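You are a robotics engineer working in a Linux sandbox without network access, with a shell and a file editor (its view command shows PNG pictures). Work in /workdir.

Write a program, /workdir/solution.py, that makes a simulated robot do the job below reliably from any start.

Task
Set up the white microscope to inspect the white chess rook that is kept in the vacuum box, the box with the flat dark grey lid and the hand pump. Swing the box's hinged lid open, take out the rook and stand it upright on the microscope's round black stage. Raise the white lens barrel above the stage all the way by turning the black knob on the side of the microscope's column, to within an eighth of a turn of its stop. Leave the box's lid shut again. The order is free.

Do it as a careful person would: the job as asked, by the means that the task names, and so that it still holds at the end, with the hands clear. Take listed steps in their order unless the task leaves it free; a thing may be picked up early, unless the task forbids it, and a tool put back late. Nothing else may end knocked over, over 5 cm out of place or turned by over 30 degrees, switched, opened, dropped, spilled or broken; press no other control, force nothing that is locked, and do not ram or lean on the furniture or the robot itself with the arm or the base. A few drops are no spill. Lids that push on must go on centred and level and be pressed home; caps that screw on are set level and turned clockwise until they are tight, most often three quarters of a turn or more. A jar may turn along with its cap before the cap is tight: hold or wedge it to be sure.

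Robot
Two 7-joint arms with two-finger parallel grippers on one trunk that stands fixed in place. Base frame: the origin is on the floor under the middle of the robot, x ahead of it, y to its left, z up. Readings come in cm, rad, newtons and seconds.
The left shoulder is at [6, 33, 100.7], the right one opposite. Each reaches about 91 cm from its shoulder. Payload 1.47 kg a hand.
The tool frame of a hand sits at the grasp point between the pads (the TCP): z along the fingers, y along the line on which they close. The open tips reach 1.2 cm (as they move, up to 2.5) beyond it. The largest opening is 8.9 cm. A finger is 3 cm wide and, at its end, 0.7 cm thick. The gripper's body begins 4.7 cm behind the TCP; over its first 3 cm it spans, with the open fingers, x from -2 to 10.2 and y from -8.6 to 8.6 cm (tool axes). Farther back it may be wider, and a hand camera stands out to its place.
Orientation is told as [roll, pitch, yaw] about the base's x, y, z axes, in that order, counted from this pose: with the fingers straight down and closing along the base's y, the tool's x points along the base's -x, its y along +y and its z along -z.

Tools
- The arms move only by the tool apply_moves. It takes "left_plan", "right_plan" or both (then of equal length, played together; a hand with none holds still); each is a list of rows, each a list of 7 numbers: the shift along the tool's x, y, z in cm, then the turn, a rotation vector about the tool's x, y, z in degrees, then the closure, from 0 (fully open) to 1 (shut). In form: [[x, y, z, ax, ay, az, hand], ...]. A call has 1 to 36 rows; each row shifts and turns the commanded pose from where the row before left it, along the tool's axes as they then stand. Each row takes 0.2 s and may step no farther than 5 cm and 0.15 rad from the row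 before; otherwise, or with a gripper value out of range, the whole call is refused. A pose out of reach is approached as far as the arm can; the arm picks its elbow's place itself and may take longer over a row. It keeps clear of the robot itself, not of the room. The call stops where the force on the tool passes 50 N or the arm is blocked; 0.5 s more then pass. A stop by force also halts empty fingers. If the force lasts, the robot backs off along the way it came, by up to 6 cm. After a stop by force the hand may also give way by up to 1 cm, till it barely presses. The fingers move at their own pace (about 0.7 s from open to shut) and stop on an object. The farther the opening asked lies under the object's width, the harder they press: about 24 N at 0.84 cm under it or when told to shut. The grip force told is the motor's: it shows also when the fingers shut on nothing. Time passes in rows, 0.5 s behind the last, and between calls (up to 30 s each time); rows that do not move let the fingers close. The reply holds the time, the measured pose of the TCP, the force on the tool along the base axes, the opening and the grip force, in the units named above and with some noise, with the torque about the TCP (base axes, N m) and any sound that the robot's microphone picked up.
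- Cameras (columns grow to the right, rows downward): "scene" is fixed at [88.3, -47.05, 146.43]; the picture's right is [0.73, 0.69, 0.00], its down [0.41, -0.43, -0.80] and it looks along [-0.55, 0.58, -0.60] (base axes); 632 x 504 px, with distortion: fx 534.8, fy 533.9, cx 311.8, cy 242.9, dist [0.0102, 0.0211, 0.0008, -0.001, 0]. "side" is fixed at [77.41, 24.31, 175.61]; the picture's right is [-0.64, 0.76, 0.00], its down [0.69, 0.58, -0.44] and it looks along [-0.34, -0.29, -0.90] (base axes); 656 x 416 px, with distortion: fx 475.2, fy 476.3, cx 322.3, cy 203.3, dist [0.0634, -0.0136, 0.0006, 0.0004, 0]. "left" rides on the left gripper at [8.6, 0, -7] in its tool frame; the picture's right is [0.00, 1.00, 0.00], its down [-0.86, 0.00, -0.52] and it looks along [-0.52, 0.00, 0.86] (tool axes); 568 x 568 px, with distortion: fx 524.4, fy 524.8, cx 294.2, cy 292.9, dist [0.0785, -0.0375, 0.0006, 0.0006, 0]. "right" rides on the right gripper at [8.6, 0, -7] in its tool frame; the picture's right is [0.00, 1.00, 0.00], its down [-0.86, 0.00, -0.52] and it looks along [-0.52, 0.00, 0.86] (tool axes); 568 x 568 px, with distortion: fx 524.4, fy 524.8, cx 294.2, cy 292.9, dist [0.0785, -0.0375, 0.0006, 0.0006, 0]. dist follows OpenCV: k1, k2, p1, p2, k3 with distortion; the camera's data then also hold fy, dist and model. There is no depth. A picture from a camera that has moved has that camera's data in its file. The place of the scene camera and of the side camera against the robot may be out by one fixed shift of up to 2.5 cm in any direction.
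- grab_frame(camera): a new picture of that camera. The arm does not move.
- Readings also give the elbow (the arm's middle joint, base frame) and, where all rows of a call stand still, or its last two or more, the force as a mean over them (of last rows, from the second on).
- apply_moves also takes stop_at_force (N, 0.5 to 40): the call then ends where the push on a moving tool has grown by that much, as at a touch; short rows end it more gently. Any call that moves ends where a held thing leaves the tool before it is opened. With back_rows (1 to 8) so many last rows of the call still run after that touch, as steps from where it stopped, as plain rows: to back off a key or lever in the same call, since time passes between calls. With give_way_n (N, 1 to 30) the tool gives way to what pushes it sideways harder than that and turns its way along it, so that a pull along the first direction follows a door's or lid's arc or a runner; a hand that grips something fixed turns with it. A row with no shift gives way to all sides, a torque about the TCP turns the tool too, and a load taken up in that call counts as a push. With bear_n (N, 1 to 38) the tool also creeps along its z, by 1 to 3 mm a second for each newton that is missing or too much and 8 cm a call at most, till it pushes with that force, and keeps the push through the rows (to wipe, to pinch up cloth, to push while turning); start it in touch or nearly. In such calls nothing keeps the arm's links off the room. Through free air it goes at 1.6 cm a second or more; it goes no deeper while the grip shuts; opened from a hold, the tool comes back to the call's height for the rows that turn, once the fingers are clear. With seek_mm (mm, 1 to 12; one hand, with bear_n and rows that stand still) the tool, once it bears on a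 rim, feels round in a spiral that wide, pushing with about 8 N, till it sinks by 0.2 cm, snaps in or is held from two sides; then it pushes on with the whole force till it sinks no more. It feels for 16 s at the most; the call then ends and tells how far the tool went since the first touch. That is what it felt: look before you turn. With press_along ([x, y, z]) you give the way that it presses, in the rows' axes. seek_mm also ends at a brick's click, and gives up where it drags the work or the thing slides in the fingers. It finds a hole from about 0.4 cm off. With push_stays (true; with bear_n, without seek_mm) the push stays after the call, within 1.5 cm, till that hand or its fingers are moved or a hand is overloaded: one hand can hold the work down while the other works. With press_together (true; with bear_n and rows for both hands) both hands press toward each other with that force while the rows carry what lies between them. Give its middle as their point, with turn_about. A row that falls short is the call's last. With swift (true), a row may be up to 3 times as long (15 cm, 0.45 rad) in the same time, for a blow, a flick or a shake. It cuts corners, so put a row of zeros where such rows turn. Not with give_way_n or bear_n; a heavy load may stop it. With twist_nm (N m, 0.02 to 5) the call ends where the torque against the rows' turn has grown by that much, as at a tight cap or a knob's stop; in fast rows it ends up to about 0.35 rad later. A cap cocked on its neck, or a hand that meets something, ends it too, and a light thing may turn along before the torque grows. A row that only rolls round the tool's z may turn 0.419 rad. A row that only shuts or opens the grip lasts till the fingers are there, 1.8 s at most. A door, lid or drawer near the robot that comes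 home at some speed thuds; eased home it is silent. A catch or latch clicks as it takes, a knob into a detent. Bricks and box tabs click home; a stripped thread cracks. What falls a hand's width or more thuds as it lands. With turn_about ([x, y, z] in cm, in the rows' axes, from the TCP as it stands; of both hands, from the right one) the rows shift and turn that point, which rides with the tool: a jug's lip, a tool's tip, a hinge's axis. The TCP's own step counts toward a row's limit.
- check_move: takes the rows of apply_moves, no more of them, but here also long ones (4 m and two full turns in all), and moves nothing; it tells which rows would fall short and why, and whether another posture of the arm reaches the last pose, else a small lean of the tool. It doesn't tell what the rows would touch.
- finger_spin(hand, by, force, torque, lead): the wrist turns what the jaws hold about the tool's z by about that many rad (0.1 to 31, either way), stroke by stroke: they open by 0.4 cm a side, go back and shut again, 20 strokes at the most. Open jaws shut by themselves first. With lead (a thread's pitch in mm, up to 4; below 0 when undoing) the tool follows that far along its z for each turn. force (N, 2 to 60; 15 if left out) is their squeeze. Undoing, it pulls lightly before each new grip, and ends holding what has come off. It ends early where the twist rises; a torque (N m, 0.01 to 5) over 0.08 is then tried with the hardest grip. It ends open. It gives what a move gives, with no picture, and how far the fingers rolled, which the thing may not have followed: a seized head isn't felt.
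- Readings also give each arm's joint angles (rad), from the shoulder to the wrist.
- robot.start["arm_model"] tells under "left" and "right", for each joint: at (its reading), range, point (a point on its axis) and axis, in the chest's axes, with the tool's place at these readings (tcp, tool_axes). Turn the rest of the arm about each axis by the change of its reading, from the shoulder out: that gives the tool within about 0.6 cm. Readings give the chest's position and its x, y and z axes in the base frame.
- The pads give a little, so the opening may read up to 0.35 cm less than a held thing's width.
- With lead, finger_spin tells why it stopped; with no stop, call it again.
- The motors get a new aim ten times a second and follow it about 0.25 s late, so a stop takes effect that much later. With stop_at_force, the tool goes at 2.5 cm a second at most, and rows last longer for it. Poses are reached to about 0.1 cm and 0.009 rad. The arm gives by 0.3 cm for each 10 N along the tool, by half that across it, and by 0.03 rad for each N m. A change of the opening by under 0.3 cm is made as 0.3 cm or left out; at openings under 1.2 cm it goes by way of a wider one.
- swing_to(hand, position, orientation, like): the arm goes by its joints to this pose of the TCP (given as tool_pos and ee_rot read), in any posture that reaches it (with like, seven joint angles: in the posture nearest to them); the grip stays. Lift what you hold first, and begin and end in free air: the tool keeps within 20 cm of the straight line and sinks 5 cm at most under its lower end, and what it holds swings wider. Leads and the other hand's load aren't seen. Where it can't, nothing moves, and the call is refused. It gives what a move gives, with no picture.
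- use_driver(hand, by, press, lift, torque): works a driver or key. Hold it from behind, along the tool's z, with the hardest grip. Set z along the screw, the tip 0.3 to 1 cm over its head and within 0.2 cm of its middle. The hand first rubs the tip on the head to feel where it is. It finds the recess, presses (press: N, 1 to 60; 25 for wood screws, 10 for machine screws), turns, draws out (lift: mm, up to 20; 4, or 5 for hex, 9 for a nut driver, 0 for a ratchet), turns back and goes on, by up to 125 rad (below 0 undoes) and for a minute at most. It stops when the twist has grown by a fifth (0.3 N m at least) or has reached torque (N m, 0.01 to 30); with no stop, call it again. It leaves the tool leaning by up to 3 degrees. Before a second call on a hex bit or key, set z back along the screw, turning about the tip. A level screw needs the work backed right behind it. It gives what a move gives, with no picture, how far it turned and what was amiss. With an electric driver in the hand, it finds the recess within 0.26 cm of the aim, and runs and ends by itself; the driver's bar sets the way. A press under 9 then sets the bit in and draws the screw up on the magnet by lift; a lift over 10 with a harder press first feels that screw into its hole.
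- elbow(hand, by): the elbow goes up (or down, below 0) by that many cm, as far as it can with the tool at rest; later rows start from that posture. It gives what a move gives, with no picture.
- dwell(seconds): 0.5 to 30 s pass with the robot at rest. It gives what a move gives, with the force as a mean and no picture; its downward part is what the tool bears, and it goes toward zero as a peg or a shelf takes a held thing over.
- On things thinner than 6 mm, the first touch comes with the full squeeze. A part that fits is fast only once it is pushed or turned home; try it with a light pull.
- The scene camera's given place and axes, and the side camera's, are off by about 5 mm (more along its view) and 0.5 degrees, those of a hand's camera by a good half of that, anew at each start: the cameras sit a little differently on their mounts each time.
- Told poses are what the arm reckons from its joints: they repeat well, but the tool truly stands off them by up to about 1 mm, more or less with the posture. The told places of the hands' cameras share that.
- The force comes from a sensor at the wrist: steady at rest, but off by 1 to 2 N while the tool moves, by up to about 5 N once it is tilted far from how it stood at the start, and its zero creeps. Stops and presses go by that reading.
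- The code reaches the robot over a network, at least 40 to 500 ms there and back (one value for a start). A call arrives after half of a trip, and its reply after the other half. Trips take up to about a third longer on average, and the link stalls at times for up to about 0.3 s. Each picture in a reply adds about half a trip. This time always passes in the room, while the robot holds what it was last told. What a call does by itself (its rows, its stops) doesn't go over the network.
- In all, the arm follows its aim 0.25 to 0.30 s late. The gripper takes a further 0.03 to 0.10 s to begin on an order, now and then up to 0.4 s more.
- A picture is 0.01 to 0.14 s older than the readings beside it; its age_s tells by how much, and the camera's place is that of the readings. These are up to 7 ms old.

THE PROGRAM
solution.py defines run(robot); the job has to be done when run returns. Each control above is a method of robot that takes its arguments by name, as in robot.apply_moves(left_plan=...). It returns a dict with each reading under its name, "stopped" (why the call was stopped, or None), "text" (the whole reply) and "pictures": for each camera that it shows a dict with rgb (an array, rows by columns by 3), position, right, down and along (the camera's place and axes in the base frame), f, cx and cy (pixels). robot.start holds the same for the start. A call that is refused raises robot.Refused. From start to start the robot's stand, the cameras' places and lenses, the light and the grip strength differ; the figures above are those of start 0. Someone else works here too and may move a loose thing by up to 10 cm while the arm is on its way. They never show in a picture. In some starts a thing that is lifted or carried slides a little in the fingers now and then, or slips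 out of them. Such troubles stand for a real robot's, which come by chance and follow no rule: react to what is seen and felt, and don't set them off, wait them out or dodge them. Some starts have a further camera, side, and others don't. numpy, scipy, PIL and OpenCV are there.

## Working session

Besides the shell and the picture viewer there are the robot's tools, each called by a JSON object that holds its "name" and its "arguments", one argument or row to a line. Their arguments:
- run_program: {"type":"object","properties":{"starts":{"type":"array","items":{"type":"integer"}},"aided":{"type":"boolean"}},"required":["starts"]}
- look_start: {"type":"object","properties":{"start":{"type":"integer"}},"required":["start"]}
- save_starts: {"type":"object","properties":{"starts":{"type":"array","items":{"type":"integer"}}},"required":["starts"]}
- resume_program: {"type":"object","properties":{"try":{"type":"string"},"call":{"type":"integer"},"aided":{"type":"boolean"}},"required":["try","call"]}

Start 0 reads:
time_s: 0.0
left_tool_pos: [36.91, 12.93, 124.94]
left_ee_rot: [0.0, 0.0, -0.002]
left_ft_force: [0.0, 0.0, 0.0]
left_ft_torque: [0.0, 0.0, 0.0]
left_gripper_width: 8.87
left_grasp_force: 0.0
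left_joint angles: [0.923, -0.194, -0.279, 1.4, -0.056, 1.927, -2.513]
left_elbow: [6.72, 34.4, 130.41]
right_tool_pos: [36.78, -13.6, 121.12]
right_ee_rot: [0.002, -0.002, -0.002]
right_ft_force: [0.0, 0.0, 0.0]
right_ft_torque: [0.0, 0.0, 0.0]
right_gripper_width: 8.87
right_grasp_force: 0.1
right_joint angles: [1.059, -0.298, -0.372, 1.607, -0.11, 1.808, -2.464]
right_elbow: [5.71, -37.41, 130.11]
chest position: [0.01, 0.02, 100.71]
chest axes: [[1.0, 0.0, 0.0], [0.0, 1.0, 0.0], [0.0, 0.0, 1.0]]
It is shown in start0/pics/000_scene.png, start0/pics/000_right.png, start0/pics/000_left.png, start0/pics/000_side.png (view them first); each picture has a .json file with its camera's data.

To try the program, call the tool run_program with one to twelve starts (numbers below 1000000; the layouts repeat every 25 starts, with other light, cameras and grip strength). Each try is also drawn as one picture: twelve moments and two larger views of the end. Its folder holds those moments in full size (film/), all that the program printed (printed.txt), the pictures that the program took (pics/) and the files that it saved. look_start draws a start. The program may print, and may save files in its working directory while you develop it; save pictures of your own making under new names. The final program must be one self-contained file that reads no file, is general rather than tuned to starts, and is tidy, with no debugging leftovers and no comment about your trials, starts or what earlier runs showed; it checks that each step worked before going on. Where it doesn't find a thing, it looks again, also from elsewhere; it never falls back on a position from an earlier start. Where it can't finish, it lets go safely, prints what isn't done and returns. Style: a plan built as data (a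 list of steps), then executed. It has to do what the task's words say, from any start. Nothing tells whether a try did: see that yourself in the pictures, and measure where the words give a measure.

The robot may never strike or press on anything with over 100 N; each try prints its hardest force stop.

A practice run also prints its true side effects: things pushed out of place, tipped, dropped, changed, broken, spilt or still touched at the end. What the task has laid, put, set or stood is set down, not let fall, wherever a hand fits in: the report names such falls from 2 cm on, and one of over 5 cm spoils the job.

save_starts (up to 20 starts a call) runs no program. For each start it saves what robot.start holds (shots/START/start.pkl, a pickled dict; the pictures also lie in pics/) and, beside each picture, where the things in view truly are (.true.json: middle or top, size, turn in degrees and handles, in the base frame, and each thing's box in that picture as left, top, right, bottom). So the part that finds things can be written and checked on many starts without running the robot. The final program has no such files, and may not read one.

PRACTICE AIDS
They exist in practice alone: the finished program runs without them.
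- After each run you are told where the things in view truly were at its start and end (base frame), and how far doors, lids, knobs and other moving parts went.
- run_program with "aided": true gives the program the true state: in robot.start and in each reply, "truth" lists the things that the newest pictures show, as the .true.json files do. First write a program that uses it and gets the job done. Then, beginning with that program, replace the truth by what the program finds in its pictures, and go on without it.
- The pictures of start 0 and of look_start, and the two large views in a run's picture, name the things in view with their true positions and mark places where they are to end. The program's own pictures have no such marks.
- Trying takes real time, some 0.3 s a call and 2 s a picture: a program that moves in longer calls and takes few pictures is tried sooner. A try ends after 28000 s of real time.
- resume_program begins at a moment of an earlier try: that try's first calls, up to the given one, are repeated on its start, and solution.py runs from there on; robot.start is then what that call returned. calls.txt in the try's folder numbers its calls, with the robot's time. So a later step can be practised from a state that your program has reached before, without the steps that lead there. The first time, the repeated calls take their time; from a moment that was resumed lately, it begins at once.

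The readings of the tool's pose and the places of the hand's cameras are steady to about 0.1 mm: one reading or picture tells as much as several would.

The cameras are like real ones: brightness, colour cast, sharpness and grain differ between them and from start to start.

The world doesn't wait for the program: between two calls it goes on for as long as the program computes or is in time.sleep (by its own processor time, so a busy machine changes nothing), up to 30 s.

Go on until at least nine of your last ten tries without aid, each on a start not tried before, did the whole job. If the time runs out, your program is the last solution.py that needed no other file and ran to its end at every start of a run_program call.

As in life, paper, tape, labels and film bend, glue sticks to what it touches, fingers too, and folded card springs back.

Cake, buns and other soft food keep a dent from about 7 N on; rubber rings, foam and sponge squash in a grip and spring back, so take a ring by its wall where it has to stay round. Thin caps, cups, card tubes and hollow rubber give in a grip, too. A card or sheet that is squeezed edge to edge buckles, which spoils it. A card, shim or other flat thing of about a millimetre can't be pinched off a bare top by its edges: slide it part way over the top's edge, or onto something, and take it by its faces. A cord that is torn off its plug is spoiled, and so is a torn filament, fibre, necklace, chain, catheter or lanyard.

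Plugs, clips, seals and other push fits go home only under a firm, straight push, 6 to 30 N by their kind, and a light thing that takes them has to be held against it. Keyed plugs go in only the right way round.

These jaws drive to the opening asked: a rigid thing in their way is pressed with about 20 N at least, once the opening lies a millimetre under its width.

```bash
cd /workdir; ls -laR . | head -50; nproc; free -g; python3 -V; python3 -c "import cv2, scipy, numpy; print(cv2.__version__, scipy.__version__, numpy.__version__)"; pip list 2>/dev/null
```

```text
.:
total 16
drwxr-xr-x  4 agent agent 4096 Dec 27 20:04 .
drwxr-xr-x 22 root  root  4096 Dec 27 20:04 ..
drwxr-xr-x  2 agent agent 4096 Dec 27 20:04 pics
drwxr-xr-x  3 agent agent 4096 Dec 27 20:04 start0

./pics:
total 8
drwxr-xr-x 2 agent agent 4096 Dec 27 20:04 .
drwxr-xr-x 4 agent agent 4096 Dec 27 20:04 ..

./start0:
total 12
drwxr-xr-x 3 agent agent 4096 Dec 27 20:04 .
drwxr-xr-x 4 agent agent 4096 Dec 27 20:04 ..
drwxr-xr-x 2 agent agent 4096 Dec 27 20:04 pics

./start0/pics:
total 1576
drwxr-xr-x 2 agent agent   4096 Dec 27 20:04 .
drwxr-xr-x 3 agent agent   4096 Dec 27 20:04 ..
-rw-r--r-- 1 agent agent    273 Jan  1  1970 000_left.json
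-rw-r--r-- 1 agent agent 327423 Jan  1  1970 000_left.png
-rw-r--r-- 1 agent agent    269 Jan  1  1970 000_right.json
-rw-r--r-- 1 agent agent 396488 Jan  1  1970 000_right.png
-rw-r--r-- 1 agent agent    271 Jan  1  1970 000_scene.json
-rw-r--r-- 1 agent agent 483061 Jan  1  1970 000_scene.png
-rw-r--r-- 1 agent agent    272 Jan  1  1970 000_side.json
-rw-r--r-- 1 agent agent 379881 Jan  1  1970 000_side.png
2
               total        used        free      shared  buff/cache   available
Mem:               3           0           3           0           0           3
Swap:              0           0           0
Python 3.13.15
4.12.0 1.16.1 2.3.5
```

View /workdir/start0/pics/000_scene.png

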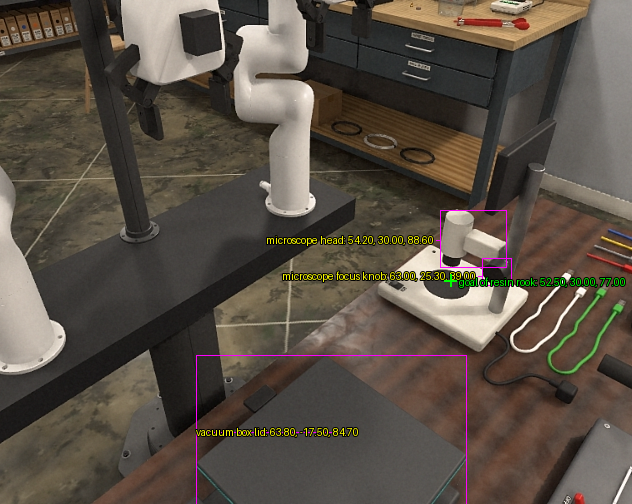

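View /workdir/start0/pics/000_right.png

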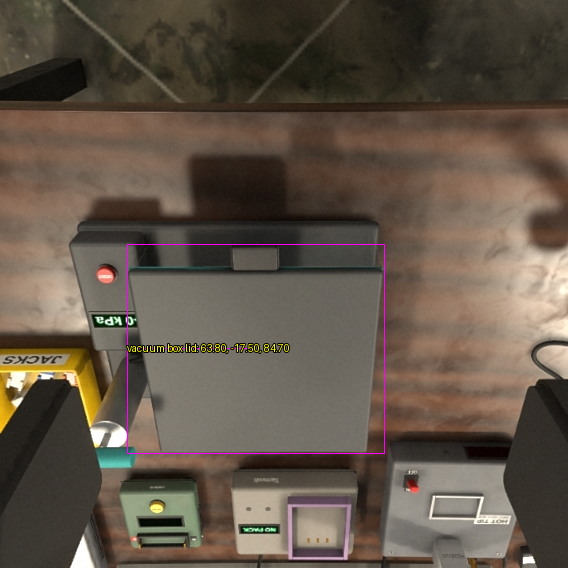

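View /workdir/start0/pics/000_left.png

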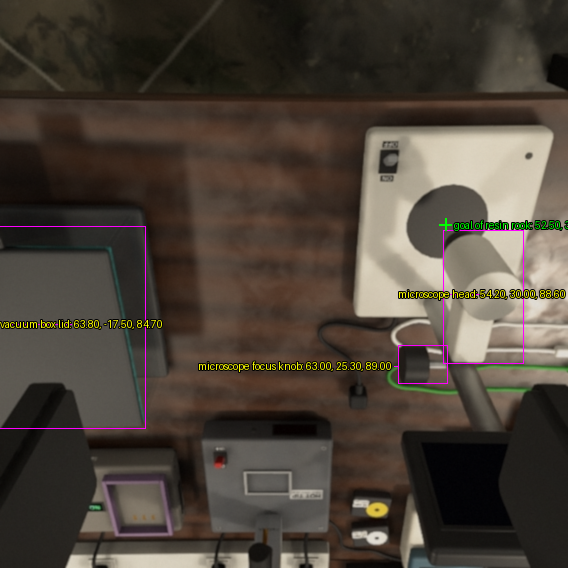

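View /workdir/start0/pics/000_side.png

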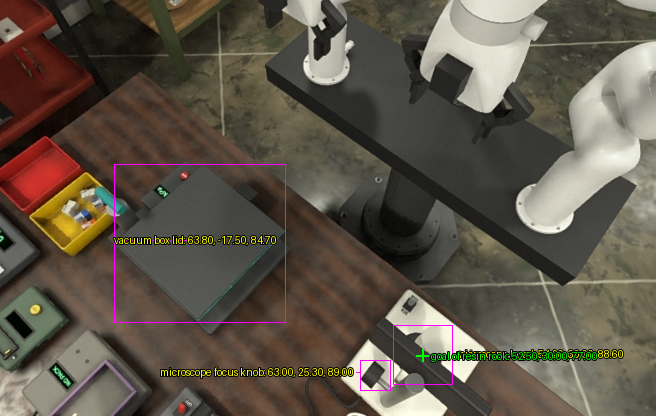

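{"name": "save_starts", "arguments": {
  "starts": [0,1,2,3,4,5,6,7,8,9,10,11,12,13,14,15,16,17,18,19]
}}

```text
shots/0: start.pkl, pics/000_scene.true.json, pics/000_right.true.json, pics/000_left.true.json, pics/000_side.true.json
shots/1: start.pkl, pics/000_scene.true.json, pics/000_right.true.json, pics/000_left.true.json, pics/000_side.true.json
shots/2: start.pkl, pics/000_scene.true.json, pics/000_right.true.json, pics/000_left.true.json, pics/000_side.true.json
shots/3: start.pkl, pics/000_scene.true.json, pics/000_right.true.json, pics/000_left.true.json, pics/000_side.true.json
shots/4: start.pkl, pics/000_scene.true.json, pics/000_right.true.json, pics/000_left.true.json, pics/000_side.true.json
shots/5: start.pkl, pics/000_scene.true.json, pics/000_right.true.json, pics/000_left.true.json, pics/000_side.true.json
shots/6: start.pkl, pics/000_scene.true.json, pics/000_right.true.json, pics/000_left.true.json, pics/000_side.true.json
shots/7: start.pkl, pics/000_scene.true.json, pics/000_right.true.json, pics/000_left.true.json, pics/000_side.true.json
shots/8: start.pkl, pics/000_scene.true.json, pics/000_right.true.json, pics/000_left.true.json, pics/000_side.true.json
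shots/9: start.pkl, pics/000_scene.true.json, pics/000_right.true.json, pics/000_left.true.json, pics/000_side.true.json
shots/10: start.pkl, pics/000_scene.true.json, pics/000_right.true.json, pics/000_left.true.json, pics/000_side.true.json
shots/11: start.pkl, pics/000_scene.true.json, pics/000_right.true.json, pics/000_left.true.json, pics/000_side.true.json
shots/12: start.pkl, pics/000_scene.true.json, pics/000_right.true.json, pics/000_left.true.json, pics/000_side.true.json
shots/13: start.pkl, pics/000_scene.true.json, pics/000_right.true.json, pics/000_left.true.json, pics/000_side.true.json
shots/14: start.pkl, pics/000_scene.true.json, pics/000_right.true.json, pics/000_left.true.json, pics/000_side.true.json
shots/15: start.pkl, pics/000_scene.true.json, pics/000_right.true.json, pics/000_left.true.json, pics/000_side.true.json
shots/16: start.pkl, pics/000_scene.true.json, pics/000_right.true.json, pics/000_left.true.json, pics/000_side.true.json
shots/17: start.pkl, pics/000_scene.true.json, pics/000_right.true.json, pics/000_left.true.json, pics/000_side.true.json
shots/18: start.pkl, pics/000_scene.true.json, pics/000_right.true.json, pics/000_left.true.json, pics/000_side.true.json
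shots/19: start.pkl, pics/000_scene.true.json, pics/000_right.true.json, pics/000_left.true.json, pics/000_side.true.json
```

```bash
cd /workdir; cat start0/pics/*.json
```

```text
{"position": [28.31, 12.93, 132.05], "right": [0.0032, 1.0, -0.0006], "down": [0.8551, -0.0024, 0.5187], "along": [0.5187, -0.0022, -0.8551], "f": 524.4, "cx": 294.2, "cy": 292.9, "fy": 524.8, "dist": [0.0785, -0.0375, 0.0006, 0.0006, 0], "model": "radial", "age_s": 0.035}{"position": [28.12, -13.55, 128.08], "right": [0.004, 1.0, 0.0019], "down": [0.854, -0.0044, 0.5202], "along": [0.5202, -0.0004, -0.854], "f": 524.4, "cx": 294.2, "cy": 292.9, "fy": 524.8, "dist": [0.0785, -0.0375, 0.0006, 0.0006, 0], "model": "radial", "age_s": 0.04}{"position": [88.3, -47.05, 146.43], "right": [0.7257, 0.6881, 0.0], "down": [0.4108, -0.4333, -0.8022], "along": [-0.552, 0.5821, -0.5971], "f": 534.8, "cx": 311.8, "cy": 242.9, "fy": 533.9, "dist": [0.0102, 0.0211, 0.0008, -0.001, 0], "model": "radial", "age_s": 0.034}{"position": [77.41, 24.31, 175.61], "right": [-0.6446, 0.7645, 0.0], "down": [0.6852, 0.5778, -0.4434], "along": [-0.339, -0.2859, -0.8963], "f": 475.2, "cx": 322.3, "cy": 203.3, "fy": 476.3, "dist": [0.0634, -0.0136, 0.0006, 0.0004, 0], "model": "radial", "age_s": 0.02}
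```

{"name": "save_starts", "arguments": {
  "starts": [20,21,22,23,24,25,26,27,28,29,30,31,32,33,34,35,36,37,38,39]
}}

```text
shots/20: start.pkl, pics/000_scene.true.json, pics/000_right.true.json, pics/000_left.true.json, pics/000_side.true.json
shots/21: start.pkl, pics/000_scene.true.json, pics/000_right.true.json, pics/000_left.true.json, pics/000_side.true.json
shots/22: start.pkl, pics/000_scene.true.json, pics/000_right.true.json, pics/000_left.true.json, pics/000_side.true.json
shots/23: start.pkl, pics/000_scene.true.json, pics/000_right.true.json, pics/000_left.true.json, pics/000_side.true.json
shots/24: start.pkl, pics/000_scene.true.json, pics/000_right.true.json, pics/000_left.true.json, pics/000_side.true.json
shots/25: start.pkl, pics/000_scene.true.json, pics/000_right.true.json, pics/000_left.true.json, pics/000_side.true.json
shots/26: start.pkl, pics/000_scene.true.json, pics/000_right.true.json, pics/000_left.true.json, pics/000_side.true.json
shots/27: start.pkl, pics/000_scene.true.json, pics/000_right.true.json, pics/000_left.true.json, pics/000_side.true.json
shots/28: start.pkl, pics/000_scene.true.json, pics/000_right.true.json, pics/000_left.true.json, pics/000_side.true.json
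shots/29: start.pkl, pics/000_scene.true.json, pics/000_right.true.json, pics/000_left.true.json, pics/000_side.true.json
shots/30: start.pkl, pics/000_scene.true.json, pics/000_right.true.json, pics/000_left.true.json, pics/000_side.true.json
shots/31: start.pkl, pics/000_scene.true.json, pics/000_right.true.json, pics/000_left.true.json, pics/000_side.true.json
shots/32: start.pkl, pics/000_scene.true.json, pics/000_right.true.json, pics/000_left.true.json, pics/000_side.true.json
shots/33: start.pkl, pics/000_scene.true.json, pics/000_right.true.json, pics/000_left.true.json, pics/000_side.true.json
shots/34: start.pkl, pics/000_scene.true.json, pics/000_right.true.json, pics/000_left.true.json, pics/000_side.true.json
shots/35: start.pkl, pics/000_scene.true.json, pics/000_right.true.json, pics/000_left.true.json, pics/000_side.true.json
shots/36: start.pkl, pics/000_scene.true.json, pics/000_right.true.json, pics/000_left.true.json, pics/000_side.true.json
shots/37: start.pkl, pics/000_scene.true.json, pics/000_right.true.json, pics/000_left.true.json, pics/000_side.true.json
shots/38: start.pkl, pics/000_scene.true.json, pics/000_right.true.json, pics/000_left.true.json, pics/000_side.true.json
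shots/39: start.pkl, pics/000_scene.true.json, pics/000_right.true.json, pics/000_left.true.json, pics/000_side.true.json
```

```bash
cd /workdir; ls shots/0 shots/0/pics; for f in shots/0/pics/*.true.json; do echo $f; cat $f; echo; done; python3 -c "
import pickle
s=pickle.load(open('shots/0/start.pkl','rb'))
for k,v in s.items():
    if k=='pictures':
        for c,p in v.items():
            print(c,{a:(b if a!='rgb' else b.shape) for a,b in p.items()})
    else: print(k,':',v)
"
```

```text
shots/0:
pics
start.pkl

shots/0/pics:
000_left.json
000_left.png
000_left.true.json
000_right.json
000_right.png
000_right.true.json
000_scene.json
000_scene.png
000_scene.true.json
000_side.json
000_side.png
000_side.true.json
shots/0/pics/000_left.true.json
{"time_s": 0.0, "things": [{"name": "vacuum box lid", "centre": [63.8, -17.5, 84.7], "handles": [[50.4, -17.5, 84.8]], "moves": "turns", "axis": [0.0, 1.0, 0.0], "pivot": [76.0, -18.0, 84.4], "now": -0.0, "shut_open": [0.0, 100.0], "box": [-3, 226, 145, 428]}, {"name": "microscope stage", "top": [52.5, 30.0, 77.0], "size": [9.0, 9.0], "yaw": -90.0}, {"name": "microscope focus knob", "centre": [63.0, 25.3, 89.0], "handles": [[63.0, 25.0, 89.0]], "moves": "turns", "axis": [0.0, -1.0, 0.0], "pivot": [63.0, 26.0, 89.0], "now": 300.0, "shut_open": [0.0, 300.0], "box": [398, 345, 447, 383]}, {"name": "microscope head", "centre": [54.2, 30.0, 88.6], "moves": "slides", "axis": [0.0, 0.0, -1.0], "now": 3.6, "shut_open": [0.0, 3.7], "box": [443, 230, 523, 363]}]}
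shots/0/pics/000_right.true.json
{"time_s": 0.0, "things": [{"name": "vacuum box lid", "centre": [63.8, -17.5, 84.7], "handles": [[50.4, -17.5, 84.8]], "moves": "turns", "axis": [0.0, 1.0, 0.0], "pivot": [76.0, -18.0, 84.4], "now": -0.0, "shut_open": [0.0, 100.0], "box": [127, 244, 384, 453]}, {"name": "microscope stage", "top": [52.5, 30.0, 77.0], "size": [9.0, 9.0], "yaw": -90.0}, {"name": "microscope focus knob", "centre": [63.0, 25.3, 89.0], "handles": [[63.0, 25.0, 89.0]], "moves": "turns", "axis": [0.0, -1.0, 0.0], "pivot": [63.0, 26.0, 89.0], "now": 300.0, "shut_open": [0.0, 300.0]}, {"name": "microscope head", "centre": [54.2, 30.0, 88.6], "moves": "slides", "axis": [0.0, 0.0, -1.0], "now": 3.6, "shut_open": [0.0, 3.7]}]}
shots/0/pics/000_scene.true.json
{"time_s": 0.0, "things": [{"name": "vacuum box lid", "centre": [63.8, -17.5, 84.7], "handles": [[50.4, -17.5, 84.8]], "moves": "turns", "axis": [0.0, 1.0, 0.0], "pivot": [76.0, -18.0, 84.4], "now": -0.0, "shut_open": [0.0, 100.0], "box": [196, 355, 466, 507]}, {"name": "microscope stage", "top": [52.5, 30.0, 77.0], "size": [9.0, 9.0], "yaw": -90.0}, {"name": "microscope focus knob", "centre": [63.0, 25.3, 89.0], "handles": [[63.0, 25.0, 89.0]], "moves": "turns", "axis": [0.0, -1.0, 0.0], "pivot": [63.0, 26.0, 89.0], "now": 300.0, "shut_open": [0.0, 300.0], "box": [482, 258, 511, 285]}, {"name": "microscope head", "centre": [54.2, 30.0, 88.6], "moves": "slides", "axis": [0.0, 0.0, -1.0], "now": 3.6, "shut_open": [0.0, 3.7], "box": [440, 210, 506, 267]}]}
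shots/0/pics/000_side.true.json
{"time_s": 0.0, "things": [{"name": "vacuum box lid", "centre": [63.8, -17.5, 84.7], "handles": [[50.4, -17.5, 84.8]], "moves": "turns", "axis": [0.0, 1.0, 0.0], "pivot": [76.0, -18.0, 84.4], "now": -0.0, "shut_open": [0.0, 100.0], "box": [114, 164, 285, 322]}, {"name": "microscope stage", "top": [52.5, 30.0, 77.0], "size": [9.0, 9.0], "yaw": -90.0}, {"name": "microscope focus knob", "centre": [63.0, 25.3, 89.0], "handles": [[63.0, 25.0, 89.0]], "moves": "turns", "axis": [0.0, -1.0, 0.0], "pivot": [63.0, 26.0, 89.0], "now": 300.0, "shut_open": [0.0, 300.0], "box": [360, 360, 390, 390]}, {"name": "microscope head", "centre": [54.2, 30.0, 88.6], "moves": "slides", "axis": [0.0, 0.0, -1.0], "now": 3.6, "shut_open": [0.0, 3.7], "box": [393, 325, 452, 384]}]}
stopped : None
text : time_s: 0.0
left_tool_pos: [36.91, 12.93, 124.94]
left_ee_rot: [0.0, 0.0, -0.002]
left_ft_force: [0.0, 0.0, 0.0]
left_ft_torque: [0.0, 0.0, 0.0]
left_gripper_width: 8.87
left_grasp_force: 0.0
left_joint angles: [0.923, -0.194, -0.279, 1.4, -0.056, 1.927, -2.513]
left_elbow: [6.72, 34.4, 130.41]
right_tool_pos: [36.78, -13.6, 121.12]
right_ee_rot: [0.002, -0.002, -0.002]
right_ft_force: [0.0, 0.0, 0.0]
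right_ft_torque: [0.0, 0.0, 0.0]
right_gripper_width: 8.87
right_grasp_force: 0.1
right_joint angles: [1.059, -0.298, -0.372, 1.607, -0.11, 1.808, -2.464]
right_elbow: [5.71, -37.41, 130.11]
chest position: [0.01, 0.02, 100.71]
chest axes: [[1.0, 0.0, 0.0], [0.0, 1.0, 0.0], [0.0, 0.0, 1.0]]
time_s : 0.0
left_tool_pos : [36.91, 12.93, 124.94]
left_ee_rot : [0.0, 0.0, -0.002]
left_ft_force : [0.0, 0.0, 0.0]
left_ft_torque : [0.0, 0.0, 0.0]
left_gripper_width : 8.87
left_grasp_force : 0.0
left_joint angles : [0.923, -0.194, -0.279, 1.4, -0.056, 1.927, -2.513]
left_elbow : [6.72, 34.4, 130.41]
right_tool_pos : [36.78, -13.6, 121.12]
right_ee_rot : [0.002, -0.002, -0.002]
right_ft_force : [0.0, 0.0, 0.0]
right_ft_torque : [0.0, 0.0, 0.0]
right_gripper_width : 8.87
right_grasp_force : 0.1
right_joint angles : [1.059, -0.298, -0.372, 1.607, -0.11, 1.808, -2.464]
right_elbow : [5.71, -37.41, 130.11]
chest position : [0.01, 0.02, 100.71]
chest axes : [[1.0, 0.0, 0.0], [0.0, 1.0, 0.0], [0.0, 0.0, 1.0]]
scene {'position': array([ 88.3 , -47.05, 146.43]), 'right': array([0.7257, 0.6881, 0.    ]), 'down': array([ 0.4108, -0.4333, -0.8022]), 'along': array([-0.552 ,  0.5821, -0.5971]), 'f': 534.8, 'cx': 311.8, 'cy': 242.9, 'fy': 533.9, 'dist': array([ 0.0102,  0.0211,  0.0008, -0.001 ,  0.    ]), 'model': 'radial', 'age_s': 0.034, 'rgb': (504, 632, 3)}
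right {'position': array([ 28.12, -13.55, 128.08]), 'right': array([0.004 , 1.    , 0.0019]), 'down': array([ 0.854 , -0.0044,  0.5202]), 'along': array([ 5.202e-01, -4.000e-04, -8.540e-01]), 'f': 524.4, 'cx': 294.2, 'cy': 292.9, 'fy': 524.8, 'dist': array([ 0.0785, -0.0375,  0.0006,  0.0006,  0.    ]), 'model': 'radial', 'age_s': 0.04, 'rgb': (568, 568, 3)}
left {'position': array([ 28.31,  12.93, 132.05]), 'right': array([ 3.2e-03,  1.0e+00, -6.0e-04]), 'down': array([ 0.8551, -0.0024,  0.5187]), 'along': array([ 0.5187, -0.0022, -0.8551]), 'f': 524.4, 'cx': 294.2, 'cy': 292.9, 'fy': 524.8, 'dist': array([ 0.0785, -0.0375,  0.0006,  0.0006,  0.    ]), 'model': 'radial', 'age_s': 0.035, 'rgb': (568, 568, 3)}
side {'position': array([ 77.41,  24.31, 175.61]), 'right': array([-0.6446,  0.7645,  0.    ]), 'down': array([ 0.6852,  0.5778, -0.4434]), 'along': array([-0.339 , -0.2859, -0.8963]), 'f': 475.2, 'cx': 322.3, 'cy': 203.3, 'fy': 476.3, 'dist': array([ 0.0634, -0.0136,  0.0006,  0.0004,  0.    ]), 'model': 'radial', 'age_s': 0.02, 'rgb': (416, 656, 3)}
arm_model : {'left': {'at': [0.92328, -0.19303, -0.27838, 1.39975, -0.05637, 1.92649, -2.51327], 'range': [[-3.05433, 3.05433], [-2.02458, 2.05949], [-3.05433, 3.05433], [-0.05236, 3.15905], [-3.05433, 3.05433], [-1.65806, 3.10669], [-3.05433, 3.05433]], 'point': [[6.0, 33.0, 0.0], [6.0, 33.0, 0.0], [2.61, 37.48, 28.76], [6.75, 34.4, 29.72], [30.76, 17.43, 48.92], [30.76, 17.43, 48.92], [36.91, 12.95, 39.23]], 'axis': [[0.0, 0.0, -1.0], [0.7976, 0.6032, 0.0], [0.1157, -0.153, -0.9814], [0.6041, 0.7951, -0.0527], [-0.7572, 0.5522, -0.3488], [0.5892, 0.808, 0.0001], [-0.0005, 0.0003, 1.0]], 'slides': [False, False, False, False, False, False, False], 'tcp': [36.91, 12.95, 24.25], 'tool_axes': [[-1.0, 0.0017, -0.0005], [0.0017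, 1.0, -0.0003], [0.0005, -0.0003, -1.0]]}, 'right': {'at': [1.05924, -0.29845, -0.37245, 1.6078, -0.10978, 1.80834, -2.46371], 'range': [[-3.05433, 3.05433], [-2.02458, 2.05949], [-3.05433, 3.05433], [-0.05236, 3.15905], [-3.05433, 3.05433], [-1.65806, 3.10669], [-3.05433, 3.05433]], 'point': [[6.0, -33.0, 0.0], [6.0, -33.0, 0.0], [1.78, -40.51, 28.01], [5.74, -37.37, 29.44], [30.8, -18.39, 45.09], [30.8, -18.39, 45.09], [36.75, -13.61, 35.41]], 'axis': [[0.0, 0.0, 1.0], [-0.872, 0.4895, 0.0], [-0.1439, -0.2564, 0.9558], [-0.6419, 0.7593, 0.107], [0.758, 0.6072, 0.2384], [-0.6253, 0.7804, 0.0006], [0.0021, 0.0024, -1.0]], 'slides': [False, False, False, False, False, False, False], 'tcp': [36.78, -13.58, 20.43], 'tool_axes': [[-1.0, 0.0023, -0.0021], [0.0023, 1.0, 0.0024], [0.0021, 0.0024, -1.0]]}}
```

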